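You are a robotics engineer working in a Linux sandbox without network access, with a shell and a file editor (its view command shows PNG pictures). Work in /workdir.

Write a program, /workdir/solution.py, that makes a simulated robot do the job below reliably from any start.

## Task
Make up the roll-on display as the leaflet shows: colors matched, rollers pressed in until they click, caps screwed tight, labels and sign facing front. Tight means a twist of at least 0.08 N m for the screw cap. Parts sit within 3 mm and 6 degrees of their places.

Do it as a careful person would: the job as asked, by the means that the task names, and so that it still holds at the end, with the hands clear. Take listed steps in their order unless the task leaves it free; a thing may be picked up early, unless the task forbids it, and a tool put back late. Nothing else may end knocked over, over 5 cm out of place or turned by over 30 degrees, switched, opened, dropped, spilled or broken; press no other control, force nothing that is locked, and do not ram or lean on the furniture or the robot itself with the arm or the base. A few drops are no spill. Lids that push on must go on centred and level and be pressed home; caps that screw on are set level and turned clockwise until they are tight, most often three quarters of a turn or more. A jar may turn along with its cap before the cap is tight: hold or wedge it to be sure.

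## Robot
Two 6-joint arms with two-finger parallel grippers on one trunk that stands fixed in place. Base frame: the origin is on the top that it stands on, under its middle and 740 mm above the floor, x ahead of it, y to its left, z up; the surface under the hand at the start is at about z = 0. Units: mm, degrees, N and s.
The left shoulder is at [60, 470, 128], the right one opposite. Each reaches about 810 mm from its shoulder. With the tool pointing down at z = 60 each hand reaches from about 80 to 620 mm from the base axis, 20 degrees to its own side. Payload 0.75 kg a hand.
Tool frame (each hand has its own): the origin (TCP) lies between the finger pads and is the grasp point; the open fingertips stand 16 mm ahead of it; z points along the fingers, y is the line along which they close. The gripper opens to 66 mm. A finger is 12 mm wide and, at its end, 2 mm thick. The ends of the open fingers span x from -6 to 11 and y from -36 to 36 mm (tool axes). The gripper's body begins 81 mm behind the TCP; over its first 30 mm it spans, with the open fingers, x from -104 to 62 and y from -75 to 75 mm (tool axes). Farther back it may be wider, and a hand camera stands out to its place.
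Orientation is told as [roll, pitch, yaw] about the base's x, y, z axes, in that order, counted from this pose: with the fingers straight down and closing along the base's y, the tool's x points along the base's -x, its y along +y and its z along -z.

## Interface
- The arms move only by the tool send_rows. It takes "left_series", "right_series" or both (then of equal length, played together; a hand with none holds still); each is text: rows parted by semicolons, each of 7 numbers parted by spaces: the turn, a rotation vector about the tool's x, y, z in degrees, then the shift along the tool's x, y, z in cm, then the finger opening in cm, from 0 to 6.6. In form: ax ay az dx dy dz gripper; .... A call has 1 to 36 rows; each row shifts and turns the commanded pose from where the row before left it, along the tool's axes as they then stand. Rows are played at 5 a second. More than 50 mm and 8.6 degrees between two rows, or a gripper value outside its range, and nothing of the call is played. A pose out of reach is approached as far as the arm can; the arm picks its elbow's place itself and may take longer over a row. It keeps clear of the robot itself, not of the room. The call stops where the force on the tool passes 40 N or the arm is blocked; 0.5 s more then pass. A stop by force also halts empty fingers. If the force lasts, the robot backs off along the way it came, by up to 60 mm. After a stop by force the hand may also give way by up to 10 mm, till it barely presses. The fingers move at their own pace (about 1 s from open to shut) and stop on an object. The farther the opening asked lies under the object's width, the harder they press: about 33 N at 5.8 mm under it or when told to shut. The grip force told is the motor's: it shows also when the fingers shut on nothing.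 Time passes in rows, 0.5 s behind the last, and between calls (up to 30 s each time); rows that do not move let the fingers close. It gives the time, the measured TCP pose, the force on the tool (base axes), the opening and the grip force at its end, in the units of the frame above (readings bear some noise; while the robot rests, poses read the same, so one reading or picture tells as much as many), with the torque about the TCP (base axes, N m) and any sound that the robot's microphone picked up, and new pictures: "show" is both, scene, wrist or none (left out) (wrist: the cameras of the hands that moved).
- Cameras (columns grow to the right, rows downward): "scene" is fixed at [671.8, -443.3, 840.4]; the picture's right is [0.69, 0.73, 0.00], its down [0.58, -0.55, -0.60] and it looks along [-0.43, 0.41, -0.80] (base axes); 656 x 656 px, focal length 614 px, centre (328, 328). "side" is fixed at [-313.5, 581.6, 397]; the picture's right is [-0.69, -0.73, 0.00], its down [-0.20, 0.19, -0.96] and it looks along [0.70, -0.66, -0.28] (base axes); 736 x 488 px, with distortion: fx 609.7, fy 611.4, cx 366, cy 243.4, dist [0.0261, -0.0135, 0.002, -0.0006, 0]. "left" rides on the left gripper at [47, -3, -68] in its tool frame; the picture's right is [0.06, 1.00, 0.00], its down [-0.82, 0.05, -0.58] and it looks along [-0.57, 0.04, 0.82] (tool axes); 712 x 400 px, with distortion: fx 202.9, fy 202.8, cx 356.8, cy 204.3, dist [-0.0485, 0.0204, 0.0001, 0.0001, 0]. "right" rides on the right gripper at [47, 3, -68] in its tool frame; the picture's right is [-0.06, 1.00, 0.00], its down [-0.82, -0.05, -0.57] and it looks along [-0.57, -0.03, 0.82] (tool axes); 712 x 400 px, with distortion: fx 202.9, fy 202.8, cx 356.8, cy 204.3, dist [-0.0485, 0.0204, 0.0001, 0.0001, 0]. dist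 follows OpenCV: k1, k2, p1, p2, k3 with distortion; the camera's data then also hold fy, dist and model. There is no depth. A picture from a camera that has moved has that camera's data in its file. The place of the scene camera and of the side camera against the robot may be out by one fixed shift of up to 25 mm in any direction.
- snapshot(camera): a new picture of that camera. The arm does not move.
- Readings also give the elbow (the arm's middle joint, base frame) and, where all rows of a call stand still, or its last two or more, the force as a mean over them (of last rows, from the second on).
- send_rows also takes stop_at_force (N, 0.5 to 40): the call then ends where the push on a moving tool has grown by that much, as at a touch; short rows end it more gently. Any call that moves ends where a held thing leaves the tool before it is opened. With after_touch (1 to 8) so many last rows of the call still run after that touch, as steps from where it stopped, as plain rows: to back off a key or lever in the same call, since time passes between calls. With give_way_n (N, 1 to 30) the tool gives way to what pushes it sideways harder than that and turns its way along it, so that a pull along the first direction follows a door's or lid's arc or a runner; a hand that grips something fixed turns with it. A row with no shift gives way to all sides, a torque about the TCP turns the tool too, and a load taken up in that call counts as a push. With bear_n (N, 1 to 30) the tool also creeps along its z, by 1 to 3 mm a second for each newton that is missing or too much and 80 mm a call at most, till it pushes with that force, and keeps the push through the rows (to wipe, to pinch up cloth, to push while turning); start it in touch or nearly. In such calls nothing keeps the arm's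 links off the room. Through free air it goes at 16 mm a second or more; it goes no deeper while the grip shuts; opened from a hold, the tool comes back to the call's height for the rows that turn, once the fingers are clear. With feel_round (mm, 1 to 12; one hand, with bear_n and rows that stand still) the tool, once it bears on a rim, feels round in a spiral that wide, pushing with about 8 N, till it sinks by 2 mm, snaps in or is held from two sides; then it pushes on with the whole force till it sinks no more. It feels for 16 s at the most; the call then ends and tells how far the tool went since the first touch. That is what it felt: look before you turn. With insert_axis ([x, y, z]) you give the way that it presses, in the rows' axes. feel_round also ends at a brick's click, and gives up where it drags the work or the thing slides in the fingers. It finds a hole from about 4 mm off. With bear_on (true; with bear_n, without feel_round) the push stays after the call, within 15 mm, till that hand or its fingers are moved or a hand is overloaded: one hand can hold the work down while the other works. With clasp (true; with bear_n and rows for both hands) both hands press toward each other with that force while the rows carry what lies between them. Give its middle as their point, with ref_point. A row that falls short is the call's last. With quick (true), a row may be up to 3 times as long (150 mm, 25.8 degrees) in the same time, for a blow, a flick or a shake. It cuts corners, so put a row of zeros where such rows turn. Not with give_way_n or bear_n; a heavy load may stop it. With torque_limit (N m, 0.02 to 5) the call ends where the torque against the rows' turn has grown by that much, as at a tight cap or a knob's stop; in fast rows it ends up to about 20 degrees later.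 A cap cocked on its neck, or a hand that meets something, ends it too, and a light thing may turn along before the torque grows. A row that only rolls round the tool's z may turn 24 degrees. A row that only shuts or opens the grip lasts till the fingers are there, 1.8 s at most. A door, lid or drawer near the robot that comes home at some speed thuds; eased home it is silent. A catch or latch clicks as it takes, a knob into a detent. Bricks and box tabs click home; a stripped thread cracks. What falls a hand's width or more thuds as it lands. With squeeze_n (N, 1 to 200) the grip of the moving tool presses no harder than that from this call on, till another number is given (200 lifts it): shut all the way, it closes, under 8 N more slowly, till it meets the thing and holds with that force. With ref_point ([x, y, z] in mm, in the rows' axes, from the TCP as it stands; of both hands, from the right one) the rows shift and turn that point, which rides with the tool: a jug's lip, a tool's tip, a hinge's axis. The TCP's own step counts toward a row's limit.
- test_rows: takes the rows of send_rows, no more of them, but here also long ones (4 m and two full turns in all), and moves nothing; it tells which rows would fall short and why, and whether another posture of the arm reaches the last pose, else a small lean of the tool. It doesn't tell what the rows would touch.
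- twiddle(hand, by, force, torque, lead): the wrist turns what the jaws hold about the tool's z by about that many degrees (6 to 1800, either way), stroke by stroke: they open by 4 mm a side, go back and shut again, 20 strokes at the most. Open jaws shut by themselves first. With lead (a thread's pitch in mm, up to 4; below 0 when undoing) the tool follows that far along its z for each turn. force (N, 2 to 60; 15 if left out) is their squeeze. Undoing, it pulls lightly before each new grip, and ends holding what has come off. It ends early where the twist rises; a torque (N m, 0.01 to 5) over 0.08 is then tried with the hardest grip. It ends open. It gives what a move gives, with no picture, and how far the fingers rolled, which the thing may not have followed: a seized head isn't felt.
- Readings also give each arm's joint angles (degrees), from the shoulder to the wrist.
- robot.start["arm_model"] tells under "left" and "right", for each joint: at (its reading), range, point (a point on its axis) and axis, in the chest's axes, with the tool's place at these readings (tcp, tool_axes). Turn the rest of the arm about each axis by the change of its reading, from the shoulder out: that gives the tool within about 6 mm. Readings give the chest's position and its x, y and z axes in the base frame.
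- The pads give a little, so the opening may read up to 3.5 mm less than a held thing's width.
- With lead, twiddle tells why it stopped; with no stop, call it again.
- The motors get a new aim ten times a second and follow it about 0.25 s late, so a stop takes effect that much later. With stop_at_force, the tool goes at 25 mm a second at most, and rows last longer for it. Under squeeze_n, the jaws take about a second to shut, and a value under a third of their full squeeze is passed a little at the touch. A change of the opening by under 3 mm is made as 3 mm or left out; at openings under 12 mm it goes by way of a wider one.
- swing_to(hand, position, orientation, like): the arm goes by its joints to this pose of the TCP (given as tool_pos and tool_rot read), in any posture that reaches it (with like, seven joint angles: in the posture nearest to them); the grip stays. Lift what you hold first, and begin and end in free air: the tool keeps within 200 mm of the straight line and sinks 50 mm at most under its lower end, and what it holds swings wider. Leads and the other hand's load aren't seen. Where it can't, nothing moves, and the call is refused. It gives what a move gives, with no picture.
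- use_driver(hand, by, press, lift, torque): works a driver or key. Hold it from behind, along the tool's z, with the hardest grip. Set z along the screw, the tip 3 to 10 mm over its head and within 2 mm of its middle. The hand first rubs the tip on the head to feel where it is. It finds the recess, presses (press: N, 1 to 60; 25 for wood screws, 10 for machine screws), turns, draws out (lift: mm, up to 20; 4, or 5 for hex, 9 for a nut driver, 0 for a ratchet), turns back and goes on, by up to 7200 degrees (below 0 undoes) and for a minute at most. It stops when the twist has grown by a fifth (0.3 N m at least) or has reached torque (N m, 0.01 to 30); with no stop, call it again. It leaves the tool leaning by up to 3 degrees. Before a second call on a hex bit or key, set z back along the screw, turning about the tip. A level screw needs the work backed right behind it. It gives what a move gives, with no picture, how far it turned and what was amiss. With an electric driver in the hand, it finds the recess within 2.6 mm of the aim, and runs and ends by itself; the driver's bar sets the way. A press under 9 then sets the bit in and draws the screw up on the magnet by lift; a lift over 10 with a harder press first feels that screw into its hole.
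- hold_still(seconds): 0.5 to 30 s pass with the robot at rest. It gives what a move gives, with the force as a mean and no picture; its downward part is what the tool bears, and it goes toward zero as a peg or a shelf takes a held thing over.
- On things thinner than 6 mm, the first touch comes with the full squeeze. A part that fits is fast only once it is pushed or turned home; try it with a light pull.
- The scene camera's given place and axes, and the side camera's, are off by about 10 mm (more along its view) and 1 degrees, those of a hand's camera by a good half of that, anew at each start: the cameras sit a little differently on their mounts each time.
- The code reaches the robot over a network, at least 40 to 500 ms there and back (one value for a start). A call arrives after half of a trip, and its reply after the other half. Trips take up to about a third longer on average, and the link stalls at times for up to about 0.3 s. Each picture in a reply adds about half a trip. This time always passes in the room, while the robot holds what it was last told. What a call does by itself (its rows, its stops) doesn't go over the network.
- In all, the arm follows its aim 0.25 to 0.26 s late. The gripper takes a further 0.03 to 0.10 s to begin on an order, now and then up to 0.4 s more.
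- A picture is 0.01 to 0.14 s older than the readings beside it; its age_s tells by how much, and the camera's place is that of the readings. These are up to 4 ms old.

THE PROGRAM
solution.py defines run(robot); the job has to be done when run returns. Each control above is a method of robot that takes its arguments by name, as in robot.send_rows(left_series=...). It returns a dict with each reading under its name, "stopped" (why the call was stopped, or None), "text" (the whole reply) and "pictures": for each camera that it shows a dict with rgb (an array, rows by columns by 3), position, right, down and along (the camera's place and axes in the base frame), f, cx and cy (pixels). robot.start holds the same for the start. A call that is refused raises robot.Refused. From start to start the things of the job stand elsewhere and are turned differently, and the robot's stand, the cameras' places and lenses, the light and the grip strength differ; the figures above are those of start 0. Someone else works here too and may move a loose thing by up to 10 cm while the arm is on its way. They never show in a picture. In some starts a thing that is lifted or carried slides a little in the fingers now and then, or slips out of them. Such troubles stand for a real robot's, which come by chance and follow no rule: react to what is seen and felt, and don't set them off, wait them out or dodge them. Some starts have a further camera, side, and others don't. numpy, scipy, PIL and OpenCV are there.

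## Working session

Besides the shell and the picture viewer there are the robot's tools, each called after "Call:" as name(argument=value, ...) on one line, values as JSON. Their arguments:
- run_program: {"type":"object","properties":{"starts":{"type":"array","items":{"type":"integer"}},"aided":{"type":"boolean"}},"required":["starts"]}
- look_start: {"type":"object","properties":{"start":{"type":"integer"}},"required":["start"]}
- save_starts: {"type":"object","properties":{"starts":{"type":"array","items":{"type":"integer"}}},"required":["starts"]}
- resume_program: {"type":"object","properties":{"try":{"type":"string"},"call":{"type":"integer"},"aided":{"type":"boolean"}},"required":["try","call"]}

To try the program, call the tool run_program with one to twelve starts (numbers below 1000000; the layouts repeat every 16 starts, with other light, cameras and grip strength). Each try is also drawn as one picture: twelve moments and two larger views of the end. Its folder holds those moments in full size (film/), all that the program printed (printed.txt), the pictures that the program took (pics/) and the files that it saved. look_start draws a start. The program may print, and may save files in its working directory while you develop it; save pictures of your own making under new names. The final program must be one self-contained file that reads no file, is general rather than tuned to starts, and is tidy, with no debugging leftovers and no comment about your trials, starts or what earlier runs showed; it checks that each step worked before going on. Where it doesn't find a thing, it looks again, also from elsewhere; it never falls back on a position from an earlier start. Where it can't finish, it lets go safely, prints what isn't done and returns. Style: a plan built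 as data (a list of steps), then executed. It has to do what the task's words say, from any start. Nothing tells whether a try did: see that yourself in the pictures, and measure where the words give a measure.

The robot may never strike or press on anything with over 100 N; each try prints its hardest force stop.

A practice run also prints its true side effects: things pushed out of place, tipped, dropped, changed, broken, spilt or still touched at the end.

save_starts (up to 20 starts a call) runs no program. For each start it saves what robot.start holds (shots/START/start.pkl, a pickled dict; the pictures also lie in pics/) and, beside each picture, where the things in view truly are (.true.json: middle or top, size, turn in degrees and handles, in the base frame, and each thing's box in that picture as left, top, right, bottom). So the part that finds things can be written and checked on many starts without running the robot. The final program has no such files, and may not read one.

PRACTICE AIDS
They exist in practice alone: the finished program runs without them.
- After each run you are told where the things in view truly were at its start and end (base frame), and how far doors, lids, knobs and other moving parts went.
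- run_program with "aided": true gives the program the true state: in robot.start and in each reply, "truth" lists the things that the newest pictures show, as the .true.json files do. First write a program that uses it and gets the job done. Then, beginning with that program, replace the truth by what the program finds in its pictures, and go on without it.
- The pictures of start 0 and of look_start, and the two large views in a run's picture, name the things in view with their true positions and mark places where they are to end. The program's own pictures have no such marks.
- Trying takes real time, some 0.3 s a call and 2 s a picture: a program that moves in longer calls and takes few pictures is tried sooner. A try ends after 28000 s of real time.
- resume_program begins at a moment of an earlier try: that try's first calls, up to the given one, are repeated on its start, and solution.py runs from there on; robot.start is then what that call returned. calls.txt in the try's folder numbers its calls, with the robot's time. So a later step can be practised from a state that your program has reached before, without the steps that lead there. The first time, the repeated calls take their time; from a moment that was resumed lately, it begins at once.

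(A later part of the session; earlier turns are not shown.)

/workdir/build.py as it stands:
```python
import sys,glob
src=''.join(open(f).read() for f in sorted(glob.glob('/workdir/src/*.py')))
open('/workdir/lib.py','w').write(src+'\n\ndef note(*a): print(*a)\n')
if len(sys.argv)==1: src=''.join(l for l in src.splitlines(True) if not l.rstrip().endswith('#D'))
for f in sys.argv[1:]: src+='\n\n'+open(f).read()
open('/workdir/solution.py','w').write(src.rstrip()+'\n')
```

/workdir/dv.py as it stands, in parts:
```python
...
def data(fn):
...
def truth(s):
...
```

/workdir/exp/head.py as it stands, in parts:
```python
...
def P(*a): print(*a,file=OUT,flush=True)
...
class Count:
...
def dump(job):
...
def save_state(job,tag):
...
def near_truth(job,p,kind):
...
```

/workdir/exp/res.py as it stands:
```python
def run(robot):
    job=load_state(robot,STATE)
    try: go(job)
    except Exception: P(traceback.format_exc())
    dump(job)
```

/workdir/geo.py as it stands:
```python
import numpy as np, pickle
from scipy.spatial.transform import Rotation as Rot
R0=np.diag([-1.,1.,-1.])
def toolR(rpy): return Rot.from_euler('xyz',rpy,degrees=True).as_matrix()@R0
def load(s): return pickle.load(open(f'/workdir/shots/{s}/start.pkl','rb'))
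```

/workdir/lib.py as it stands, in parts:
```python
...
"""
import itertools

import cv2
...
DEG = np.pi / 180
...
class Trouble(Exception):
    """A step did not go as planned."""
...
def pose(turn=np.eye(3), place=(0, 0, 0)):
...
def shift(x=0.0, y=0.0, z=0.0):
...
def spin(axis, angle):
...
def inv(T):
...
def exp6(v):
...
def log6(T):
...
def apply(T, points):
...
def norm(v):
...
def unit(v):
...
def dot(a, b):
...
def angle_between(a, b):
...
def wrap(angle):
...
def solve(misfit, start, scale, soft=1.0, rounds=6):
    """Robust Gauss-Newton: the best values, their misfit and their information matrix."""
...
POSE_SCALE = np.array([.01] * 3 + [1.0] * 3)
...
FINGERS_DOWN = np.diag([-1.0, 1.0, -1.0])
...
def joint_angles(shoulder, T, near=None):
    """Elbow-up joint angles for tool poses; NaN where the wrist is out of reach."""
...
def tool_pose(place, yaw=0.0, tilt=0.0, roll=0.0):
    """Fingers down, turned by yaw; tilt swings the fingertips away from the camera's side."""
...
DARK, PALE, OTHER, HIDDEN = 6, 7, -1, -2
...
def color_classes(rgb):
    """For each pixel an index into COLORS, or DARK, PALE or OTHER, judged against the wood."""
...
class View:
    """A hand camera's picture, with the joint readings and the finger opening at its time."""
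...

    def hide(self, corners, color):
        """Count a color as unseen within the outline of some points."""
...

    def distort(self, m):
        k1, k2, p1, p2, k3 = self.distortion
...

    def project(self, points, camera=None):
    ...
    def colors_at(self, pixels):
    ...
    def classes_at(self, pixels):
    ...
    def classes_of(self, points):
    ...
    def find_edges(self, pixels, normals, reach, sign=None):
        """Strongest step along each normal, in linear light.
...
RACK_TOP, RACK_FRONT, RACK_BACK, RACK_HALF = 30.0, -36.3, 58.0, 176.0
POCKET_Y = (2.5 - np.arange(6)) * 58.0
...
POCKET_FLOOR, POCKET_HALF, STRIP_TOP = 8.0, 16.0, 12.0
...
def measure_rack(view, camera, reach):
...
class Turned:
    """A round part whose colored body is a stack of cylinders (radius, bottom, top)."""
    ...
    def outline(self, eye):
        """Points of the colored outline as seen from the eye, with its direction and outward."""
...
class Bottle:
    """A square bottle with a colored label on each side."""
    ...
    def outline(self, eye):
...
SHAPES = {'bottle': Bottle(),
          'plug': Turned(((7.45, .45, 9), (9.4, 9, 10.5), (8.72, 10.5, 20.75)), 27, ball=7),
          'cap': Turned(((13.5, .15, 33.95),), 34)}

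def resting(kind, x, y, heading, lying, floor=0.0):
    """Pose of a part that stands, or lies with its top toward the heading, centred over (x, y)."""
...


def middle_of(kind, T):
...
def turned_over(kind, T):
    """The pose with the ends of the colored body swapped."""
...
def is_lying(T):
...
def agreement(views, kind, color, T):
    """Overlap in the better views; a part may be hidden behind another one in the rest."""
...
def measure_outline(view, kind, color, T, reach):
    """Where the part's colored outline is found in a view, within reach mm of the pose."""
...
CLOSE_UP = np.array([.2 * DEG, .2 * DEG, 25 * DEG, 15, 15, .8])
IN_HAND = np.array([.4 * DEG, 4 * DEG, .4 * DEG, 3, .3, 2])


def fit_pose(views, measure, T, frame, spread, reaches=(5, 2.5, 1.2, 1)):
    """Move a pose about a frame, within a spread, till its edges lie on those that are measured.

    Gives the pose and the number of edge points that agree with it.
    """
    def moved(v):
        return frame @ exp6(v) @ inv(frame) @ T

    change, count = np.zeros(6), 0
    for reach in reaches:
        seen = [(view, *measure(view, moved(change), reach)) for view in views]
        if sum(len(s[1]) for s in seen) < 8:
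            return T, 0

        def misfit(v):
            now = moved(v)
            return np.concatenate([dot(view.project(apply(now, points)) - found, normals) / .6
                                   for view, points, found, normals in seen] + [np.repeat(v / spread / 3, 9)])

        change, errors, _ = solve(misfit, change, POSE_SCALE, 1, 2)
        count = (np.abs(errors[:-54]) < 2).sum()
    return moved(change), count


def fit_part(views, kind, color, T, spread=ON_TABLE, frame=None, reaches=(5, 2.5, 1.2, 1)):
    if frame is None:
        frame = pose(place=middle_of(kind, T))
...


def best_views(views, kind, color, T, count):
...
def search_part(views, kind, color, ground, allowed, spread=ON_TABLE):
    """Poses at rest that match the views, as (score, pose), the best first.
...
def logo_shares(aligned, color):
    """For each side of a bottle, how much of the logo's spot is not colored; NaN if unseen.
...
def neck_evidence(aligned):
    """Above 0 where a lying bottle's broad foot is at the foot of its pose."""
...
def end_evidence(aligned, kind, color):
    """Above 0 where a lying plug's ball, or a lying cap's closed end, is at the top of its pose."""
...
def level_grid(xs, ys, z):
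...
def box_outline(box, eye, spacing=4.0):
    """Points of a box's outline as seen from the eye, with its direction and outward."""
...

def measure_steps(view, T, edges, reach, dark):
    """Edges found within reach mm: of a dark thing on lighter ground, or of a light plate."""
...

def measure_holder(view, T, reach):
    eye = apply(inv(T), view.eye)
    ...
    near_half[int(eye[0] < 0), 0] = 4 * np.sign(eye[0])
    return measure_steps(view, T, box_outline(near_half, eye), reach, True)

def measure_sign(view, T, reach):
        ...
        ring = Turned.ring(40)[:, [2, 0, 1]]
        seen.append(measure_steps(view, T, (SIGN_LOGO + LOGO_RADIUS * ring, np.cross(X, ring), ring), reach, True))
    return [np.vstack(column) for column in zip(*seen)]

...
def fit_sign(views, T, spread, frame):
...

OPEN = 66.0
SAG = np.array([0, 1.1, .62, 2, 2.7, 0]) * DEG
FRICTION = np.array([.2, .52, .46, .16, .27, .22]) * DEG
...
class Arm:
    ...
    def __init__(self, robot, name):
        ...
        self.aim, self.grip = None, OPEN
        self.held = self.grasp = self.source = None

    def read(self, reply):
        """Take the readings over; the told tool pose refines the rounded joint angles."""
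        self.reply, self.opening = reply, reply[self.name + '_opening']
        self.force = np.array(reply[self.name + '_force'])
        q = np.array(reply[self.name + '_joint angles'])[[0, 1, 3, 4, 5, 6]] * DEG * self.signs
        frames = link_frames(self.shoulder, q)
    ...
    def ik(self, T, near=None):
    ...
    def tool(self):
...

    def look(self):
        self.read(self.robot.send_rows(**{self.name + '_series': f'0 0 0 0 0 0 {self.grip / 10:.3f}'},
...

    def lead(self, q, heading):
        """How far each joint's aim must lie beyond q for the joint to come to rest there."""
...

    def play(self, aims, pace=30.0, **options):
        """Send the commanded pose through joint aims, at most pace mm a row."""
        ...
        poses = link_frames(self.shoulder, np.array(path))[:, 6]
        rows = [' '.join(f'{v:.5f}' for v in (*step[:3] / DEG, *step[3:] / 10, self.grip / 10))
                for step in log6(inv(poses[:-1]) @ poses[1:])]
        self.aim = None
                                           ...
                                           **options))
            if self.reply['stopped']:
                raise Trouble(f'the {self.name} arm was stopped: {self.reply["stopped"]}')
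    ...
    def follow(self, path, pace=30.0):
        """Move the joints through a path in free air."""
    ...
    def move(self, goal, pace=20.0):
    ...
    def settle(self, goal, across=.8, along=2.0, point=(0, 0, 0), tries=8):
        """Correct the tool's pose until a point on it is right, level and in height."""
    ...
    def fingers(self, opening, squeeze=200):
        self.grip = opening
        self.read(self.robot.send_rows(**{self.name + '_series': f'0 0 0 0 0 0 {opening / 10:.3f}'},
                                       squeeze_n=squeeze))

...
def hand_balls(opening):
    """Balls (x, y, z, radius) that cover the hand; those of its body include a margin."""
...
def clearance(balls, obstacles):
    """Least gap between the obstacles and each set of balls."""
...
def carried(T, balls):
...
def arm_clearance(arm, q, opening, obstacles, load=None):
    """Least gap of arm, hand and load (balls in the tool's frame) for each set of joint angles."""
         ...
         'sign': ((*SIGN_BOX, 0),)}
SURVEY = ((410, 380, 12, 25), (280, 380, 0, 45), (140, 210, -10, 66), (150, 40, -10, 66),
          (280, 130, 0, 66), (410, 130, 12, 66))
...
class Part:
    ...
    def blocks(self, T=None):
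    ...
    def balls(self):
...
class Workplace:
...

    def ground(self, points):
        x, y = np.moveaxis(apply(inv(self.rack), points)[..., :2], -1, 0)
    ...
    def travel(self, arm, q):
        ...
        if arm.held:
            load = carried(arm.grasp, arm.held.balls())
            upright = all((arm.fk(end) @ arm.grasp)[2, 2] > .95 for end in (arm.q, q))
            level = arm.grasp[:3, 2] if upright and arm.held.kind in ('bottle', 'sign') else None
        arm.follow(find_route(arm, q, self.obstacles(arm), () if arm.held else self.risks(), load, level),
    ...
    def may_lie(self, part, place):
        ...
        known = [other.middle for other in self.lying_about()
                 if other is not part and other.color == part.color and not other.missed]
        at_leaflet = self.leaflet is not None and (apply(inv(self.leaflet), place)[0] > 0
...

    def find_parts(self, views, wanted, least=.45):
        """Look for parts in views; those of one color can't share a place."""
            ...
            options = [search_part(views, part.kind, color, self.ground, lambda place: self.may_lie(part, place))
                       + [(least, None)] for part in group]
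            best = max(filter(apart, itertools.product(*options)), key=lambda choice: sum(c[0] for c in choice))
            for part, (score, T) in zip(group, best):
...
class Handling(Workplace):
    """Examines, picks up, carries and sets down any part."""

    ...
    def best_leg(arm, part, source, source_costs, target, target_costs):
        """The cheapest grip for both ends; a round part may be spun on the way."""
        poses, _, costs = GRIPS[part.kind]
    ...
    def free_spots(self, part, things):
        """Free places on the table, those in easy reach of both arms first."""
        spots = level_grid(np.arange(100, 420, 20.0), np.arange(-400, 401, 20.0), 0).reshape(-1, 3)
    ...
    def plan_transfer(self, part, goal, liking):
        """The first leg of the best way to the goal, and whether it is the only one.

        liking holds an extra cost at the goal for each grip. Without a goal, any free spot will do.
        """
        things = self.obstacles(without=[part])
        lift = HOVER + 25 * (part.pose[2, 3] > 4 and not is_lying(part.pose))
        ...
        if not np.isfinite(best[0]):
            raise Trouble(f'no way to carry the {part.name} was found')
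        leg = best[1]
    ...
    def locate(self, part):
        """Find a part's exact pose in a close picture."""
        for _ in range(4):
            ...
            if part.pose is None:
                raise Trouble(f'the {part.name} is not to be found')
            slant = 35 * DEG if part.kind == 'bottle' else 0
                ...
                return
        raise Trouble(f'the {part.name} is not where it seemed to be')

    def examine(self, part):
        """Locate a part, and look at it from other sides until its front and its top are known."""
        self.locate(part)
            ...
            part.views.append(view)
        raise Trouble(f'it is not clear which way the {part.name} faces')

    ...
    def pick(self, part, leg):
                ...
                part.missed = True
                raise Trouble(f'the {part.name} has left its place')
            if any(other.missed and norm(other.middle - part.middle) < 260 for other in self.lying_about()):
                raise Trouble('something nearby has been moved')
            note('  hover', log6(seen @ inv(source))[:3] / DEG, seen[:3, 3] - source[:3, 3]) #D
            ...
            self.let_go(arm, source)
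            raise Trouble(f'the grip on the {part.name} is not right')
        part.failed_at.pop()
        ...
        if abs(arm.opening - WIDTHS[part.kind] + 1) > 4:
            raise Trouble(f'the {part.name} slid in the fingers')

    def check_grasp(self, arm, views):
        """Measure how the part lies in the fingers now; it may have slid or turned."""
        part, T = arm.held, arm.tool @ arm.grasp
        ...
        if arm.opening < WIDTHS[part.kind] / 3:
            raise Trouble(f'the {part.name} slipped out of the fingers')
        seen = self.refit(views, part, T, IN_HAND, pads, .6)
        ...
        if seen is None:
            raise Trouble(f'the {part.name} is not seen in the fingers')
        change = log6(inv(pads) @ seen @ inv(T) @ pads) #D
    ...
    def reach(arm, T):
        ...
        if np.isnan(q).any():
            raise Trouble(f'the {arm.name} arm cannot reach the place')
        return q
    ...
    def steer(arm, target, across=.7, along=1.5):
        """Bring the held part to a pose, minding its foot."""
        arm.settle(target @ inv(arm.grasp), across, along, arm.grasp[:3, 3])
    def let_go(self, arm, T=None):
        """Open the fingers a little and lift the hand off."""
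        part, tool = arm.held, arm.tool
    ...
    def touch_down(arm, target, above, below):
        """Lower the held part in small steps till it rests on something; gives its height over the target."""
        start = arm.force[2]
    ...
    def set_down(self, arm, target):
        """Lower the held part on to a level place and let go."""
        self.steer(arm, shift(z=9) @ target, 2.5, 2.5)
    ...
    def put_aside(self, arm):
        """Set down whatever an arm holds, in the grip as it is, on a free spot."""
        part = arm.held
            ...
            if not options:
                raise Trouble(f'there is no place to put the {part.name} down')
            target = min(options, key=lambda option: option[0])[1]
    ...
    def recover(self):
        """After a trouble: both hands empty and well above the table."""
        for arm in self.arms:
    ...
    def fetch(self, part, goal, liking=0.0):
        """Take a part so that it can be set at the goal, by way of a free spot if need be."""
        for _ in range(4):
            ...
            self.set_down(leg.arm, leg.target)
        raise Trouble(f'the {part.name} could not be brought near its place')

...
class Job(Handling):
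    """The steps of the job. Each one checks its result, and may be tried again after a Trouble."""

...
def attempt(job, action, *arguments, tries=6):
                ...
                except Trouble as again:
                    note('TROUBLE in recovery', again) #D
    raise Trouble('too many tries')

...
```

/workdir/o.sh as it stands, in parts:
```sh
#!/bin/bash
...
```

```bash
cd /workdir && ./o.sh 025 'pic \|hover\|^right_\|^chest' 360 | tail -80
```

```text
shut 24.7 12.5 [0.0, -0.07, -0.02]
-141 0.02 0.0 [-1. -0.4 -0.2] 101.9 [352.0, 57.0, 94.0] 150.0 -92.0 46.0
-121 0.04 0.02 [-0.9 -1.1 0.7] 101.7 [352.0, 56.0, 94.0] 130.0 -90.0 47.0
-101 0.09 0.05 [-1. -0.9 4.1] 101.9 [354.0, 54.0, 94.0] 109.0 -90.0 47.0
missed? juniper plug False
-81 0.03 0.07 [-2.6 1.6 0.5] 102.2 [355.0, 54.0, 94.0] 89.0 -90.0 47.0
-61 0.06 0.04 [-2.1 1.4 -0.4] 102.3 [356.0, 52.0, 95.0] 68.0 -90.0 48.0
-41 0.06 0.06 [-5.1 5.4 0.2] 102.5 [356.0, 51.0, 95.0] 48.0 -90.0 48.0
-21 0.02 0.08 [-2.4 3.4 3.9] 102.2 [356.0, 50.0, 94.0] 28.0 -90.0 48.0
-1 0.1 0.08 [-2.7 5.2 2.4] 102.2 [356.0, 49.0, 94.0] 8.0 -90.0 48.0
19 0.06 0.06 [-3.5 9.5 -0.1] 102.4 [355.0, 50.0, 95.0] -13.0 -90.0 48.0
39 0.02 0.0 [-2.2 6. 0.7] 102.4 [353.0, 50.0, 95.0] -33.0 -90.0 49.0
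59 0.01 0.04 [-2.5 7.1 0.1] 102.2 [352.0, 50.0, 95.0] -54.0 -90.0 49.0
79 0.05 0.01 [-3. 6.2 0.6] 102.4 [350.0, 51.0, 95.0] -74.0 -90.0 49.0
99 0.03 0.03 [0.3 1.1 1.1] 102.4 [348.0, 51.0, 95.0] -94.0 -90.0 49.0
119 0.03 0.0 [-0.4 0.4 0. ] 102.3 [347.0, 53.0, 95.0] -114.0 -90.0 49.0
139 -0.01 0.01 [ 0.7 -0.5 -0.5] 102.3 [346.0, 54.0, 95.0] -134.0 -91.0 49.0
159 0.02 0.03 [-1.9 1.2 -0.8] 102.7 [347.0, 56.0, 95.0] -154.0 -91.0 50.0
shut 24.2 13.2 [-0.19, -0.03, -0.05]
-141 0.03 0.02 [-2.3 1.8 -0.4] 103.3 [351.0, 58.0, 92.0] -172.0 -91.0 47.0
-121 0.04 0.03 [-0.6 -1.5 0.6] 103.3 [353.0, 57.0, 91.0] 168.0 -90.0 47.0
-101 0.08 0.03 [-0.4 -0.4 3.3] 103.4 [354.0, 56.0, 92.0] 149.0 -90.0 47.0
missed? juniper plug False
-81 0.05 0.06 [-5.3 4.4 0.3] 103.7 [355.0, 55.0, 92.0] 128.0 -90.0 47.0
-61 0.1 0.01 [-3.5 1.3 6. ] 103.8 [356.0, 53.0, 92.0] 108.0 -90.0 48.0
-41 0.08 0.04 [-5.3 5.1 3.1] 103.7 [356.0, 51.0, 92.0] 87.0 -90.0 48.0
-21 0.1 0.07 [-5.3 5.9 3.1] 103.8 [356.0, 50.0, 92.0] 67.0 -90.0 48.0
0 0.06 0.06 [-5.1 8.4 1.6] 103.7 [356.0, 49.0, 92.0] 47.0 -90.0 48.0
20 0.05 -0.01 [-1.9 6.5 3.6] 103.5 [355.0, 49.0, 92.0] 28.0 -90.0 49.0
39 0.06 0.01 [-1.2 7.6 2.5] 103.5 [354.0, 49.0, 92.0] 9.0 -90.0 49.0
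59 0.15 0.15 [-0.1 4.1 0.5] 103.5 [353.0, 50.0, 92.0] -7.0 -90.0 49.0
80 -0.03 -0.05 [-0.5 4.9 0.8] 103.8 [349.0, 50.0, 92.0] -11.0 -90.0 49.0
 ! 587 send_rows {'stopped in row 1 (left hand)': 'the held thing left the tool; the commanded pose is now the measured one'} stopped in row 1 (left hand): the held thing left the tool; the commanded pose is now the measured one
100 -0.01 0.03 [ 1.8 -2.3 0. ] 104.5 [343.0, 51.0, 92.0] -11.0 -90.0 49.0
120 0.07 0.06 [2.4 0.2 0.1] 104.5 [344.0, 53.0, 92.0] -11.0 -90.0 48.0
139 0.03 0.02 [2.7 0.4 1.4] 104.5 [343.0, 56.0, 92.0] -11.0 -90.0 48.0
160 0.04 0.05 [ 7.1 -3.8 4. ] 104.7 [343.0, 59.0, 92.0] -11.0 -90.0 48.0
```

```bash
cd /workdir && cat > exp/g.py <<'E'
STATE='/workdir/runs/024_start0/state_521.pkl'
def go(job):
    c=1; cap,bottle=job.parts['cap',c],job.parts['bottle',c]; arm=job.arms[0]
    T=arm.tool@arm.grasp
    arm.follow([arm.q]); arm.fingers(38); arm.held=None; cap.pose=T
    here=arm.tool.copy(); here[:3,3]=apply(T,Z*34)+Z*(16.6-16)
    def st():
        r=arm.reply; tq=r['left_ft_torque']; s=r['stopped']
        job.look(arm); t=near_truth(job,middle_of('cap',T),'cap'); b=near_truth(job,bottle.middle,'bottle')
        P(round(arm.q[5]/DEG),tq[2],arm.reply['left_ft_torque'][2],arm.force,arm.tool[:3,3],arm.opening,t['centre'],t['yaw'],b['yaw'],b['centre'][2])
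    for stroke in range(3):
        arm.settle(here@spin(Z,wrap(log6(inv(here)@arm.tool)[2])))
        q=arm.q.copy(); q[5]=-160*DEG; arm.follow([q]); arm.settle(here@spin(Z,wrap(log6(inv(here)@arm.tool)[2])))
        arm.fingers(0); P('shut',arm.opening,arm.reply['left_finger_force'],arm.reply['left_ft_torque'])
        for k in range(4):
            arm.read(job.robot.send_rows(left_series=';'.join(['0 0 10 0 0 0 0']*8),bear_n=4,torque_limit=.15)); arm.aim=None
            stop=arm.reply['stopped']; st()
            if stop: break
        if stop: break
        arm.fingers(38)
    save_state(job,'tight')
    for k in range(8):
        arm.read(job.robot.send_rows(left_series='0 0 2.5 0 0 0 0;0 0 2.5 0 0 0 0')); st()
    arm.fingers(38); st()
E
python3 build.py exp/head.py exp/res.py exp/g.py
```

```text
(no output)
```

Call:
resume_program(try="024_start0", call=521, aided=true)

```text
start 0: the program ran to its end; ended at 971 s after 47 calls; force stops 0; side effects: none; picture: runs/026_start0/film.png
truly, at the start (base frame, mm): lavender oil bottle middle [389.0, 362.0, 38.0], turned -126.0 degrees; rose oil bottle middle [455.0, 13.0, 38.0], turned -28.0 degrees; orange oil bottle middle [214.0, 190.0, 38.0], turned 60.0 degrees; lemon oil bottle middle [252.0, 262.0, 38.0], turned 94.0 degrees; mint oil bottle middle [318.0, 281.0, 38.0], turned -136.0 degrees; juniper oil bottle middle [498.0, 329.0, 38.0], turned 65.0 degrees; wooden sign middle [431.0, -367.0, 76.0], turned -83.0 degrees; roller plug middle [92.0, -247.0, 9.0], turned 52.0 degrees; screw cap middle [344.0, -364.0, 17.0], turned -128.0 degrees; roller plug middle [279.0, -177.0, 9.0], turned -29.0 degrees; screw cap middle [142.0, -363.0, 17.0], turned -100.0 degrees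; roller plug middle [388.0, 196.0, 9.0], turned -7.0 degrees; screw cap middle [249.0, -263.0, 17.0], turned -86.0 degrees; roller plug middle [463.0, 144.0, 9.0], turned -138.0 degrees; screw cap middle [307.0, -447.0, 17.0], turned -125.0 degrees; roller plug middle [457.0, -81.0, 9.0], turned 33.0 degrees
truly, at the end (base frame, mm): lavender oil bottle middle [350.0, 115.0, 46.0], turned -90.0 degrees; rose oil bottle middle [350.0, 57.0, 46.0], turned -91.0 degrees; orange oil bottle middle [351.0, -1.0, 46.0], turned -90.0 degrees; lemon oil bottle middle [350.0, -59.0, 46.0], turned -90.0 degrees; mint oil bottle middle [350.0, -117.0, 46.0], turned -90.0 degrees; juniper oil bottle middle [280.0, -80.0, 15.0], turned -109.0 degrees; wooden sign middle [431.0, -367.0, 76.0], turned -83.0 degrees; roller plug middle [92.0, -247.0, 9.0], turned 52.0 degrees; screw cap middle [344.0, -364.0, 17.0], turned -128.0 degrees; screw cap middle [350.0, 57.0, 90.0], turned -12.0 degrees; roller plug middle [388.0, 196.0, 9.0], turned -7.0 degrees; screw cap middle [249.0, -263.0, 17.0], turned -86.0 degrees; roller plug middle [463.0, 144.0, 9.0], turned -138.0 degrees; screw cap middle [307.0, -447.0, 17.0], turned -125.0 degrees; roller plug middle [457.0, -81.0, 9.0], turned 33.0 degrees; screw cap middle [187.0, -284.0, 14.0], turned 17.0 degrees
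```

```bash
cd /workdir && ./o.sh 026 'pic \|hover\|^right_\|^chest' 360 | tail -80
```

```text
shut 25.7 32.7 [-0.02, 0.03, -0.01]
missed? juniper plug False
-81 0.04 0.02 [ 1.6 -2.4 5.9] [351.5 58. 109.3] 25.7 [350.0, 57.0, 93.0] 90.0 -93.0 46.0
-1 0.03 0.03 [ 1.5 -1.4 7.1] [351.5 57.9 108.9] 25.7 [350.0, 56.0, 93.0] 10.0 -93.0 46.0
79 0.01 0.01 [0.5 0.8 5.8] [351.6 57.7 108. ] 25.7 [350.0, 56.0, 92.0] -70.0 -92.0 46.0
159 0.07 0.04 [ 0.6 -0.7 6.8] [350.9 57.7 107.5] 25.7 [349.0, 56.0, 92.0] -150.0 -92.0 46.0
shut 25.2 33.1 [-0.05, -0.06, 0.0]
missed? juniper plug False
-81 0.06 0.03 [-0.6 1.3 13.1] [351.4 57.4 109.2] 25.2 [350.0, 56.0, 91.0] 131.0 -92.0 46.0
-1 0.0 0.05 [-1. 1.4 1.9] [351.1 57. 108.9] 25.2 [350.0, 55.0, 90.0] 51.0 -92.0 46.0
 ! 549 send_rows {'stopped in row 8 (left hand)': 'the torque grew by the amount asked; the commanded pose is now the measured one'} stopped in row 8 (left hand): the torque grew by the amount asked; the commanded pose is now the measured one
64 -0.04 -0.02 [1.2 0. 0.7] [352.1 57.2 107.7] 25.5 [350.0, 55.0, 90.0] -10.0 -89.0 46.0
===== tight call 550 wall 23
68 0.2 0.2 [-1.5 0.7 0.5] [352.3 57.3 107.7] 25.5 [350.0, 56.0, 90.0] -14.0 -93.0 46.0
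72 0.49 0.49 [-2.2 3.6 0.1] [352.4 58.2 107.8] 25.5 [350.0, 56.0, 90.0] -14.0 -93.0 46.0
77 0.43 0.4 [-2.6 4.6 -0.2] [353.5 58.9 107.7] 25.7 [350.0, 56.0, 90.0] -14.0 -93.0 46.0
83 0.22 0.23 [0.4 3.2 3.2] [354.6 59.5 107.9] 25.2 [350.0, 56.0, 90.0] -14.0 -93.0 46.0
88 0.35 0.32 [-1.2 4.5 0.4] [355. 59.7 108.3] 24.7 [349.0, 56.0, 90.0] -14.0 -93.0 46.0
92 0.37 0.4 [1.8 1.8 1.7] [355.7 60.1 108.3] 25.0 [349.0, 56.0, 90.0] -14.0 -93.0 46.0
98 0.18 0.14 [3. 1. 1.] [356.6 60.1 108.4] 23.9 [348.0, 56.0, 90.0] -13.0 -92.0 47.0
103 0.15 0.13 [ 5. -1.4 2.8] [357.3 60.1 108.4] 23.1 [348.0, 56.0, 90.0] -13.0 -92.0 47.0
103 -0.03 0.02 [ 0.3 1. -1.1] [357.7 60.2 108.5] 38.2 [350.0, 57.0, 90.0] -12.0 -91.0 46.0
```

```bash
cd /workdir && python3 - <<'E'
from dv import *
for s in range(16):
    T=truth(s); t=[x for x in T if 'sign' in x['name']][0]
    print(s,t['centre'],t['yaw'],sorted(set(x['name'].split()[-1] for x in T)),len(T))
E
cat shots/0/pics/*scene.true.json | head -c 700; ls v
```

```text
0 [431.0, -367.0, 76.0] -83.0 ['bottle', 'cap', 'plug', 'sign'] 16
1 [520.0, -329.0, 76.0] -101.0 ['bottle', 'cap', 'plug', 'sign'] 16
2 [423.0, -364.0, 76.0] -79.0 ['bottle', 'cap', 'plug', 'sign'] 16
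3 [451.0, -341.0, 76.0] -94.0 ['bottle', 'cap', 'plug', 'sign'] 16
4 [359.0, -338.0, 76.0] -129.0 ['bottle', 'cap', 'plug', 'sign'] 16
5 [442.0, -399.0, 76.0] -115.0 ['bottle', 'cap', 'plug', 'sign'] 16
6 [488.0, -346.0, 76.0] -67.0 ['bottle', 'cap', 'plug', 'sign'] 16
7 [487.0, -402.0, 76.0] -73.0 ['bottle', 'cap', 'plug', 'sign'] 16
8 [400.0, -336.0, 76.0] -90.0 ['bottle', 'cap', 'plug', 'sign'] 16
9 [524.0, -414.0, 76.0] -65.0 ['bottle', 'cap', 'plug', 'sign'] 16
10 [464.0, -355.0, 76.0] -84.0 ['bottle', 'cap', 'plug', 'sign'] 16
11 [476.0, -413.0, 76.0] -97.0 ['bottle', 'cap', 'plug', 'sign'] 16
12 [453.0, -320.0, 76.0] -91.0 ['bottle', 'cap', 'plug', 'sign'] 16
13 [489.0, -419.0, 76.0] -76.0 ['bottle', 'cap', 'plug', 'sign'] 16
14 [514.0, -385.0, 76.0] -101.0 ['bottle', 'cap', 'plug', 'sign'] 16
15 [458.0, -245.0, 76.0] -86.0 ['bottle', 'cap', 'plug', 'sign'] 16
{"time_s": 0.0, "things": [{"name": "lavender oil bottle", "centre": [389.0, 362.0, 38.0], "size": [30.0, 30.0, 76.0], "yaw": -126.0, "tilt": 0, "foot_top_z": [0.0, 76.0], "box": [536, 234, 567, 274]}, {"name": "rose oil bottle", "centre": [455.0, 13.0, 38.0], "size": [30.0, 30.0, 76.0], "yaw": -28.0, "tilt": 0, "foot_top_z": [0.0, 76.0], "box": [438, 379, 469, 421]}, {"name": "orange oil bottle", "centre": [214.0, 190.0, 38.0], "size": [30.0, 30.0, 76.0], "yaw": 60.0, "tilt": 0, "foot_top_z": [0.0, 76.0], "box": [399, 230, 423, 271]}, {"name": "lemon oil bottle", "centre": [252.0, 262.0, 38.0], "size": [30.0, 30.0, 76.0], "yaw": 94.0, "tilt": 0, "foot_top_z": [0.0, 76.0], "box": [440, 221, m1.png
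m2.png
```

```bash
cd /workdir && python3 - <<'E'
def sub(p,a,b):
    s=open(p).read(); assert a in s,(p,a); open(p,'w').write(s.replace(a,b,1))
def between(p,a,b,new):
    s=open(p).read(); i=s.index(a); j=s.index(b,i) if b else len(s); open(p,'w').write(s[:i]+new+s[j:])
# ---- view
sub('src/10_base.py',"import itertools\n","import copy\nimport itertools\n")
sub('src/20_view.py',"    def hide(self, corners, color):",'''    def brighter(self):
        """The view with its colors judged in a brightened picture, for parts against the light."""
        view = copy.copy(self)
        view.classes = np.where(self.classes == HIDDEN, HIDDEN, color_classes(np.minimum(self.rgb * 2.4, 255)))
        view.classes = view.classes.astype(np.int16)
        return view

    def hide(self, corners, color):''')
# ---- parts
between('src/30_parts.py',"def fit_pose(","def fit_part(",'''def fit_pose(views, measure, T, frame, spread, reaches=(5, 2.5, 1.2, 1)):
    """Move a pose about a frame, within a spread, till its edges lie on those that are measured.

    All edges may show a little too far out or in. Gives the pose and the number of edge points
    that agree with it.
    """
    def moved(v):
        return frame @ exp6(v) @ inv(frame) @ T

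    change, count, spread = np.zeros(7), 0, np.r_[spread, .25]
    for reach in reaches:
        seen = [(view, *measure(view, moved(change), reach)) for view in views]
        if sum(len(s[1]) for s in seen) < 8:
            return T, 0

        def misfit(v):
            now = moved(v)
            return np.concatenate([(dot(view.project(apply(now, points)) - found, normals) + v[6]) / .6
                                   for view, points, found, normals in seen] + [np.repeat(v / spread / 3, 9)])

        change, errors, _ = solve(misfit, change, np.r_[POSE_SCALE, 1], 1, 2)
        count = (np.abs(errors[:-63]) < 2).sum()
    return moved(change), count


''')
sub('src/30_parts.py',"IN_HAND = np.array([.4 * DEG, 4 * DEG, .4 * DEG, 3, .3, 2])\n",
"""IN_HAND = np.array([.4 * DEG, .8 * DEG, .4 * DEG, 2, .3, 1.5])
SLIPPED = np.array([.8 * DEG, 6 * DEG, .8 * DEG, 6, .3, 6])
IN_RACK = np.array([.1 * DEG, .1 * DEG, .5 * DEG, 2.5, 2.5, 1])
""")
sub('src/30_parts.py',"def resting(",'''NECK = Turned(((10, 64, 76),), 76)
SEATS = {'plug': 67.0, 'cap': 64.0}  # heights on the bottle when they are home


def resting(''')
E
cat > t7.py <<'E'
from dv import *
import lib
for run,i in (('019_start0',21),('020_start0',5),('020_start0',6),('021_start0',0)):
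    A,rack,V,extra=data(f'runs/{run}/data.pkl'); d=pickle.load(open(f'runs/{run}/data.pkl','rb'))['views']
    v=V[i]; h=d[i]['held']
    if h:
        T=v.tool@h[2]; pads=v.tool@shift(PAD_X,0,10.6)
        for w in (v,v.brighter()):
            S,n=fit_part([w],'plug',1,T,IN_HAND,pads); print(run,i,n,agreement([w],'plug',1,S),log6(inv(pads)@S@inv(T)@pads)*([57.3]*3+[1]*3))
    B=extra['bottle',1]
    def meas(view,T,reach): return measure_steps(view,T,NECK.outline(apply(inv(T),view.eye)),reach,True)
    S,n=fit_pose([v],meas,B,B@shift(z=72),IN_RACK); print('  neck',n,len(NECK.outline(apply(inv(B),v.eye))[0]),apply(S,Z*76)-apply(B,Z*76))
    if i==5:
        im=cv2.resize(np.ascontiguousarray(v.rgb[...,::-1]),None,fx=4,fy=4,interpolation=cv2.INTER_CUBIC)
        for p in meas(v,S,1)[1]: cv2.circle(im,tuple(np.int32((p+.5)*4)),1,(0,0,255),-1)
        for p in v.project(apply(S,NECK.outline(apply(inv(S),v.eye))[0])): cv2.circle(im,tuple(np.int32((p+.5)*4)),1,(0,255,0),-1)
        cv2.imwrite('v/m1.png',im[160:920,1050:1900])
E
python3 build.py; python3 t7.py
```

```text
019_start0 21 0 0.007408883970263402 [-0. -0. -0.  0. -0.  0.]
019_start0 21 9 0.4859917220318543 [ 0.04 -0.89 -0.22 -2.89 -0.01  3.35]
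  neck 27 54 [-1.51 -0.61 -0.22]
020_start0 5 0 0.011495895173423275 [ 0.  0.  0.  0. -0. -0.]
020_start0 5 0 0.2437186943970877 [ 0.  0.  0.  0. -0. -0.]
  neck 25 60 [1.29 0.87 0.48]
020_start0 6 0 0.0 [ 0.  0. -0.  0. -0.  0.]
020_start0 6 0 0.01977681068256886 [ 0.  0. -0.  0. -0.  0.]
  neck 16 60 [-1.33 -0.34  0.74]
  neck 12 59 [-2.75 -0.89 -1.36]
```

View /workdir/v/m1.png

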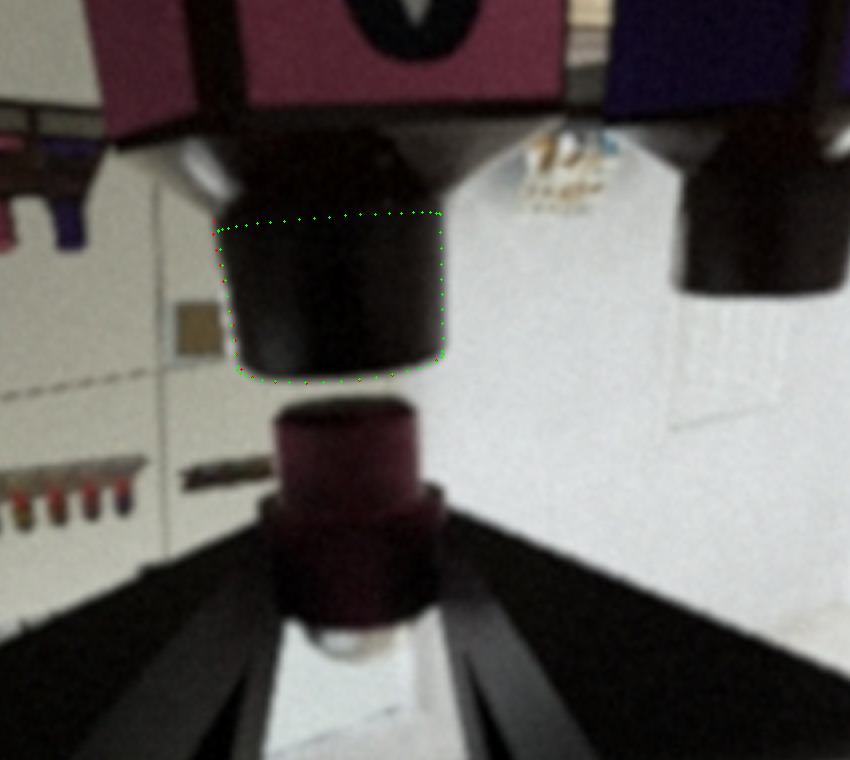

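```bash
cd /workdir && cat > ed.py <<'E'
def sub(p,a,b):
    p='/workdir/src/'+p if '/' not in p else p
    s=open(p).read(); assert s.count(a)>=1,(p,a); open(p,'w').write(s.replace(a,b,1))
def between(p,a,b,new):
    p='/workdir/src/'+p if '/' not in p else p
    s=open(p).read(); i=s.index(a); j=s.index(b,i) if b else len(s); open(p,'w').write(s[:i]+new+s[j:])
E
python3 - <<'E'
from ed import *
sub('10_base.py',"import copy\n","")
between('20_view.py',"    def brighter(self):","    def hide(","")
between('35_fixtures.py',"def measure_steps(","def measure_holder",'''def measure_steps(view, T, edges, reach, dark=True):
    """Edges found within reach mm: of a dark thing on lighter ground, or of a light plate."""
    points, along, outward = edges
    if not len(points):
        return points, np.zeros((0, 2)), np.zeros((0, 2))
    pixels, normals, width = view.normals(points, along, outward, inv(T) @ view.camera)
    found, strength = view.find_edges(pixels, normals, np.clip(reach * np.median(width), 2, 25), int(dark))
    inner, outer = found - 2.5 * normals, found + 2.5 * normals
    good = (view.colors_at(inner).max(1) < .55 * view.colors_at(outer).max(1) if dark
            else view.classes_at(inner) == OTHER)
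    good &= (view.classes_at(outer) != HIDDEN) & (view.classes_of(apply(T, points)) != HIDDEN) & (strength > 9)
    return points[good], found[good], normals[good]


def measure_silhouette(view, shape, T, reach):
    return measure_steps(view, T, shape.outline(apply(inv(T), view.eye)), reach)


''')
sub('35_fixtures.py',"box_outline(near_half, eye), reach, True)","box_outline(near_half, eye), reach)")
sub('35_fixtures.py',"ring), reach, True))","ring), reach))")
E
cat > t7.py <<'E'
from dv import *
import lib
for run,i in (('019_start0',21),('020_start0',5),('020_start0',6),('021_start0',0)):
    A,rack,V,extra=data(f'runs/{run}/data.pkl'); d=pickle.load(open(f'runs/{run}/data.pkl','rb'))['views']
    v=V[i]; h=d[i]['held']
    if h:
        T=v.tool@h[2]; pads=v.tool@shift(PAD_X,0,10.6)
        S,n=fit_pose([v],lambda v,T,r:measure_silhouette(v,SHAPES['plug'],T,r),T,pads,IN_HAND,(3,1.5,1)); print(run,i,n,log6(inv(pads)@S@inv(T)@pads)*([57.3]*3+[1]*3),S[:3,3]-T[:3,3])
    B=extra['bottle',1]
    def meas(view,T,reach): return [np.vstack(c) for c in zip(measure_silhouette(view,NECK,T,reach),measure_outline(view,'bottle',1,T,reach))]
    S,n=fit_pose([v],meas,B,B@shift(z=72),IN_RACK); print('  neck',n,apply(S,Z*76)-apply(B,Z*76))
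A,rack,V,extra=data(f'runs/019_start0/data.pkl'); d=pickle.load(open(f'runs/019_start0/data.pkl','rb'))['views']
import time
for i in (10,11):
    v=V[i]; T=v.tool@d[10]['held'][2]; pads=v.tool@shift(PAD_X,0,10.6); reach=38; t0=time.time()
    for turn in range(-45,46,15):
        moves=[pads@exp6(np.array([0,turn*DEG,0,x*reach,0,z*reach]))@inv(pads)@T for x in np.linspace(-.8,.8,9) for z in np.linspace(-.4,1.1,11)]
        best=max(moves,key=lambda o:agreement([v],'bottle',5,o)); S,n=fit_part([v],'bottle',5,best,SLIPPED,pads,(8,4,2,1,1))
        print(i,turn,n,round(agreement([v],'bottle',5,S),2),log6(inv(pads)@S@inv(T)@pads)*([57.3]*3+[1]*3))
    print(time.time()-t0)
E
python3 build.py; python3 t7.py
```

```text
019_start0 21 38 [ 0.01  1.59 -0.03  1.13 -0.17 -0.51] [-0.93 -0.74 -1.02]
  neck 39 [1.2  0.99 0.01]
020_start0 5 40 [-0.    0.41 -0.03  0.06  0.06 -0.29] [-0.39 -0.16 -0.05]
  neck 45 [1.36 1.22 0.43]
020_start0 6 11 [-0.02  0.03  0.02  1.2   0.26 -1.84] [-1.79 -0.73 -1.1 ]
  neck 42 [0.37 0.54 0.91]
  neck 11 [-2.59 -0.82 -1.3 ]
10 -45 18 0.75 [ -0.26 -34.92   0.23  22.63   0.45  38.83]
10 -30 17 0.62 [ -0.33 -28.86  -0.76  32.56  -0.72   7.2 ]
10 -15 0 0.0 [  0.  -15.   -0.    0.    0.   -9.5]
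10 0 29 0.82 [ 0.23  0.92  0.03  2.7  -0.18 19.65]
10 15 32 0.84 [ 0.23  0.94  0.07  2.55 -0.25 20.22]
10 30 12 0.4 [ 0.2  29.27  0.03 10.63 -0.19 35.37]
10 45 9 0.3 [-0.93 45.04 -0.34 -1.77  0.92 33.5 ]
0.18237757682800293
11 -45 12 0.73 [ -1.07 -46.86  -0.07  22.91   0.48  31.74]
11 -30 11 0.62 [ -0.53 -41.81  -0.14  24.26   0.16  37.27]
11 -15 0 0.09 [ -0.  -15.   -0.   -7.6   0.   13.3]
11 0 27 0.81 [ 0.14 13.26 -0.19  6.94 -0.17 17.49]
11 15 18 0.82 [ 0.15 13.33 -0.28  6.95 -0.16 17.38]
11 30 30 0.81 [ 0.19 13.38 -0.04  6.86 -0.21 17.85]
11 45 33 0.81 [ 0.19 13.35 -0.04  6.84 -0.22 17.86]
0.18352508544921875
```

```bash
cd /workdir && python3 - <<'E'
from ed import *
# ---------------- view: hide all or one colour
between('20_view.py',"    def hide(self, corners, color):","    def distort(",'''    def hide(self, corners, color=None):
        """Count everything, or one color, as unseen within the outline of some points."""
        if ((corners - self.eye) @ self.camera[:3, 2]).min() > 15:
            mask = np.zeros(self.classes.shape, np.uint8)
            cv2.fillConvexPoly(mask, cv2.convexHull(np.int32(np.clip(self.project(corners), -3000, 3000))), 1)
            self.classes[(mask > 0) & ((self.classes == color) | (color is None))] = HIDDEN

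''')
sub('30_parts.py',"NECK = Turned(((10, 64, 76),), 76)\n","""NECK = Turned(((10, 64, 76),), 76)
PLUGGED_NECK = Turned(((10, 64, 76), (9.4, 76, 77.5), (8.72, 77.5, 87.75)), 94, ball=7)
""")
sub('35_fixtures.py',"def measure_holder(",'''def joined(*measures):
    return [np.vstack(column) for column in zip(*measures)]


def measure_holder(''')
sub('35_fixtures.py',"    return [np.vstack(column) for column in zip(*seen)]","    return joined(*seen)")
# ---------------- arm
sub('40_arm.py',"        self.held = self.grasp = self.source = None\n","        self.held = self.grasp = self.source = self.width = None\n")
sub('40_arm.py',"""        self.force = np.array(reply[self.name + '_force'])
""","""        self.force, self.torque = np.array(reply[self.name + '_force']), np.array(reply[self.name + '_ft_torque'])
        self.heard = str(reply.get('heard', ''))
""")
between('40_arm.py',"    def look(self):","    def lead(",'''    def leaned(self, T, most):
        """The pose leaned about the fingertips, no more than it takes to bring it within reach."""
        tips = pose(place=apply(T, Z * FINGERTIP))
        axis = unit(np.cross(Z, self.shoulder - T[:3, 3]))
        poses = tips @ spin(axis, np.arange(0, most + .1, 1.5) * DEG) @ inv(tips) @ T
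        reached = ~np.isnan(self.ik(poses)[:, :5]).any(1)
        return poses[reached.argmax()]

    def send(self, steps, **options):
        """Play rows of (turn, shift) in the tool's frame, with the grip as it is."""
        rows = [' '.join(f'{v:.5f}' for v in (*step[:3] / DEG, *step[3:] / 10, self.grip / 10)) for step in steps]
        self.read(self.robot.send_rows(**{self.name + '_series': ';'.join(rows)}, **options))

    def look(self):
        self.send(np.zeros((1, 6)), show='wrist')
        return View(self, self.reply['pictures'][self.name])

''')
between('40_arm.py',"        rows = [' '.join(f'{v:.5f}' for v in (*step[:3] / DEG, *step[3:] / 10, self.grip / 10))\n                for step in log6","            if self.reply['stopped']:",'''        steps, self.aim = log6(inv(poses[:-1]) @ poses[1:]), None
        for first in range(0, len(steps), 36):
            self.send(steps[first:first + 36])
''')
sub('40_arm.py',"def play(self, aims, pace=30.0, **options):","def play(self, aims, pace=30.0):")
between('40_arm.py',"        self.grip = opening\n        self.read(",None,'''        self.grip = opening
        self.send(np.zeros((1, 6)), squeeze_n=squeeze)
''')
sub('40_arm.py',"OPEN = 66.0\n","OPEN, PAD_X, FINGERTIP = 66.0, 3.4, 16.6\n")
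# ---------------- scene
sub('60_scene.py',"""            load = carried(arm.grasp, arm.held.balls())
""","""            load = carried(arm.grasp, arm.held.balls())
            load = np.vstack([load, carried(pose(place=-SLIDE * arm.tool[2, :3]), load)])
""")
sub('60_scene.py',"SURVEY = ((410","SLIDE = 14.0  # room left under a carried part, which may slide in the fingers\nSURVEY = ((410")
sub('60_scene.py',"    def ground(self, points):",'''    def seat(self, part):
        """Where a plug or a cap belongs on its bottle."""
        return self.parts['bottle', part.color].pose @ shift(z=SEATS[part.kind])

    def on_bottle(self, part):
        return (part.pose is not None and part.kind in SEATS and self.parts['bottle', part.color].seated
                and norm(part.pose[:3, 3] - self.seat(part)[:3, 3]) < 9 and part.pose[2, 2] > .9)

    def ground(self, points):''')
sub('60_scene.py',"""                 if other is not part and other.color == part.color and not other.missed]""","""                 if other is not part and other.color == part.color and not other.missed]""")
sub('60_scene.py',"""                       + [(least, None)] for part in group]
""","""                       + self.search_seat(views, part) + [(least, None)] for part in group]
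""")
sub('60_scene.py',"    def find_parts(self, views",'''    def search_seat(self, views, part):
        """The score and pose of a plug or cap if it sat loosely on its bottle."""
        if part.kind not in SEATS or not self.parts['bottle', part.color].seated:
            return []
        T = self.seat(part) @ shift(z=2)
        near = best_views(views, part.kind, part.color, T, 3)
        T, count = fit_part(near, part.kind, part.color, T, IN_RACK)
        return [(agreement(views, part.kind, part.color, T), T)] * (count > 15)

    def find_parts(self, views''')
E
cat > src/70_handling.py <<'E'


# ---------------------------------------------------------------------------- grasps and transfers

SPINS = spin(Z, np.arange(24) * 15 * DEG)
PADS = shift(PAD_X, 0, FINGERTIP - 6)
HOVER = 42.0


class Grips:
    """The ways to hold a part: tool poses in its frame, with tilts, widths and costs.

    A place gives the pads' contact (x, z) on the part, its depth behind the fingertips, and a cost.
    Where a length is given, the part may also be pinched by its ends.
    """

    def __init__(self, width, tilts, places, spins=range(24), length=None):
        rows = [(shift(x, 0, z) @ tool_pose((0, 0, 0), 0, tilt * DEG) @ shift(-PAD_X, 0, depth - FINGERTIP),
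                 tilt, width, cost) for x, z, depth, cost in places for tilt in tilts]
        rows += [(shift(z=length / 2) @ spin(X, side * np.pi / 2) @ pose(FINGERS_DOWN)
                  @ shift(-PAD_X, 0, 6 - FINGERTIP), 90, length, 4) for side in (1, -1) if length]
        self.poses, self.tilts, self.widths, self.costs = map(np.array, zip(*rows))
        self.spins = np.isin(np.arange(24), spins)


GRIPS = {'bottle': Grips(30, range(0, 121, 15), ((0, 38, 7, 0), (0, 51, 6, .8)), (0, 6, 12, 18)),
         'plug': Grips(17.5, range(-110, 121, 10), ((0, 17, 6.5, 0), (0, 17, 4, 1.5)), length=27),
         'cap': Grips(27, range(-110, 121, 10), ((0, 22, 9, 0), (0, 22, 5, 1.5)), length=34),
         'sign': Grips(6, range(0, 61, 10), ((0, 122, 6, 0), (-15, 122, 6, .3), (-30, 122, 6, 1)), (6, 18))}


class NoWay(Trouble):
    """No grip was found that fits among the things around."""


class Leg:
    """One carry: the arm, the grip's number and pose in the part's frame, and the part's two poses."""

    def __init__(self, cost, arm, number, grip, source, target):
        self.cost, self.arm, self.number, self.grip = cost, arm, number, grip
        self.source, self.target = source, target


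class Handling(Workplace):
    """Examines, picks up, carries and sets down any part."""

    def hold_costs(self, arm, part, T, things, hover=HOVER):
        """Cost of holding a part at a pose, for each grip and spin; infinite where it can't be done."""
        grips = GRIPS[part.kind]
        tools = T @ SPINS @ grips.poses[:, None]
        costs = np.full(tools.shape[:2], np.inf)
        for width in set(grips.widths):
            good = (grips.spins & (grips.widths == width)[:, None] & (tools[..., 2, 2] < .2)
                    & (np.abs(tools[..., 2, 1]) < .3))
            q = arm.ik(tools[good])
            q = np.stack([q] + [arm.ik(shift(z=h) @ tools[good], q) for h in (hover / 3, hover)], 1)
            good[good] = reached = ~np.isnan(q).any((1, 2))
            q, own = q[reached], tools[good]
            gaps = arm_clearance(arm, q, width + 6.5, things[1:]).min(1)
            above_table = clearance(carried(own, hand_balls(width + 6.5)), things[:1])
            costs[good] = (posture_cost(q).max(1) + 2 * np.abs(q[:, 0] - q[:, 2]).max(1) ** 2
                           + 3 * np.abs(own[:, 2, 1]) + .8 * angle_between(own[:, :3, 2], -Z) ** 2
                           + sum(2 * ((own[:, :3, :3] * F[:3, :3]).sum((1, 2)) > 2.85) for F in part.failed_at)
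                           + np.where((gaps < .8) | (above_table < 0), np.inf, 6 / (np.maximum(gaps, 0) + 1)))
        return costs

    @staticmethod
    def best_leg(arm, part, source, source_costs, target, target_costs):
        """The cheapest grip for both ends; a round part may be spun on the way."""
        grips = GRIPS[part.kind]
        if not grips.spins.all():
            total = source_costs + target_costs + grips.costs[:, None]
            g, s = np.unravel_index(total.argmin(), total.shape)
            return Leg(total[g, s], arm, g, SPINS[s] @ grips.poses[g], source, target)
        total = source_costs.min(1) + target_costs.min(1) + grips.costs
        g = total.argmin()
        return Leg(total[g], arm, g, grips.poses[g],
                   source @ SPINS[source_costs[g].argmin()], target @ SPINS[target_costs[g].argmin()])

    def free_spots(self, part, things):
        """Free places on the table, those in easy reach of both arms first."""
        spots = level_grid(np.arange(100, 420, 20.0), np.arange(-400, 401, 20.0), 0).reshape(-1, 3)
        room = clearance(np.c_[spots + Z * 12, np.zeros(len(spots))][:, None], things[1:])
        costs = 40 / np.maximum(room, 1) + np.abs(spots[:, 1]) / 90 + norm(spots - part.middle) / 600
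        chosen = []
        for k in np.argsort(costs):
            if room[k] > 32 and all(norm(spots[k] - other) > 45 for other in chosen):
                chosen.append(spots[k])
        return chosen

    def lift_for(self, part, T):
        """How high a part must rise to come clear of what it stands in."""
        return HOVER + 25 * (part.kind == 'sign' or (self.ground(T[:3, 3]) == POCKET_FLOOR and T[2, 3] < RACK_TOP))

    def plan_transfer(self, part, goal, liking=0.0, away_from=None):
        """The first leg of the best way to the goal, and whether it is the only one.

        liking holds an extra cost at the goal for each grip. Without a goal, any free spot will do
        that isn't near the place to keep away from.
        """
        things = self.obstacles(without=[part])
        first = {arm: self.hold_costs(arm, part, part.pose, things, self.lift_for(part, part.pose))
                 for arm in self.arms}
        if not any(np.isfinite(costs).any() for costs in first.values()):
            raise NoWay(f'no grip on the {part.name} was found')
        best, direct = (np.inf, None), False
        if goal is not None:
            last = {arm: self.hold_costs(arm, part, goal, things) + np.reshape(liking, (-1, 1)) for arm in self.arms}
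            leg = min((self.best_leg(arm, part, part.pose, first[arm], goal, last[arm]) for arm in self.arms),
                      key=lambda leg: leg.cost)
            best, direct = (leg.cost, leg), True
        ways = {'bottle': [(h, False) for h in range(0, 360, 30)], 'sign': [],
                'plug': [(h, True) for h in range(0, 360, 30)],
                'cap': [(0, False)] + [(h, True) for h in range(0, 360, 30)]}[part.kind]
        spots = [spot for spot in self.free_spots(part, things) if away_from is None or norm(spot - away_from) > 150]
        for count, spot in enumerate(spots[:14]):
            if best[0] < 6 + .7 * count:
                break
            for heading, lying in ways:
                rest = resting(part.kind, *spot[:2], heading * DEG, lying)
                there = {arm: self.hold_costs(arm, part, rest, things) for arm in self.arms}
                leg = min((self.best_leg(arm, part, part.pose, first[arm], rest, there[arm]) for arm in self.arms),
                          key=lambda leg: leg.cost)
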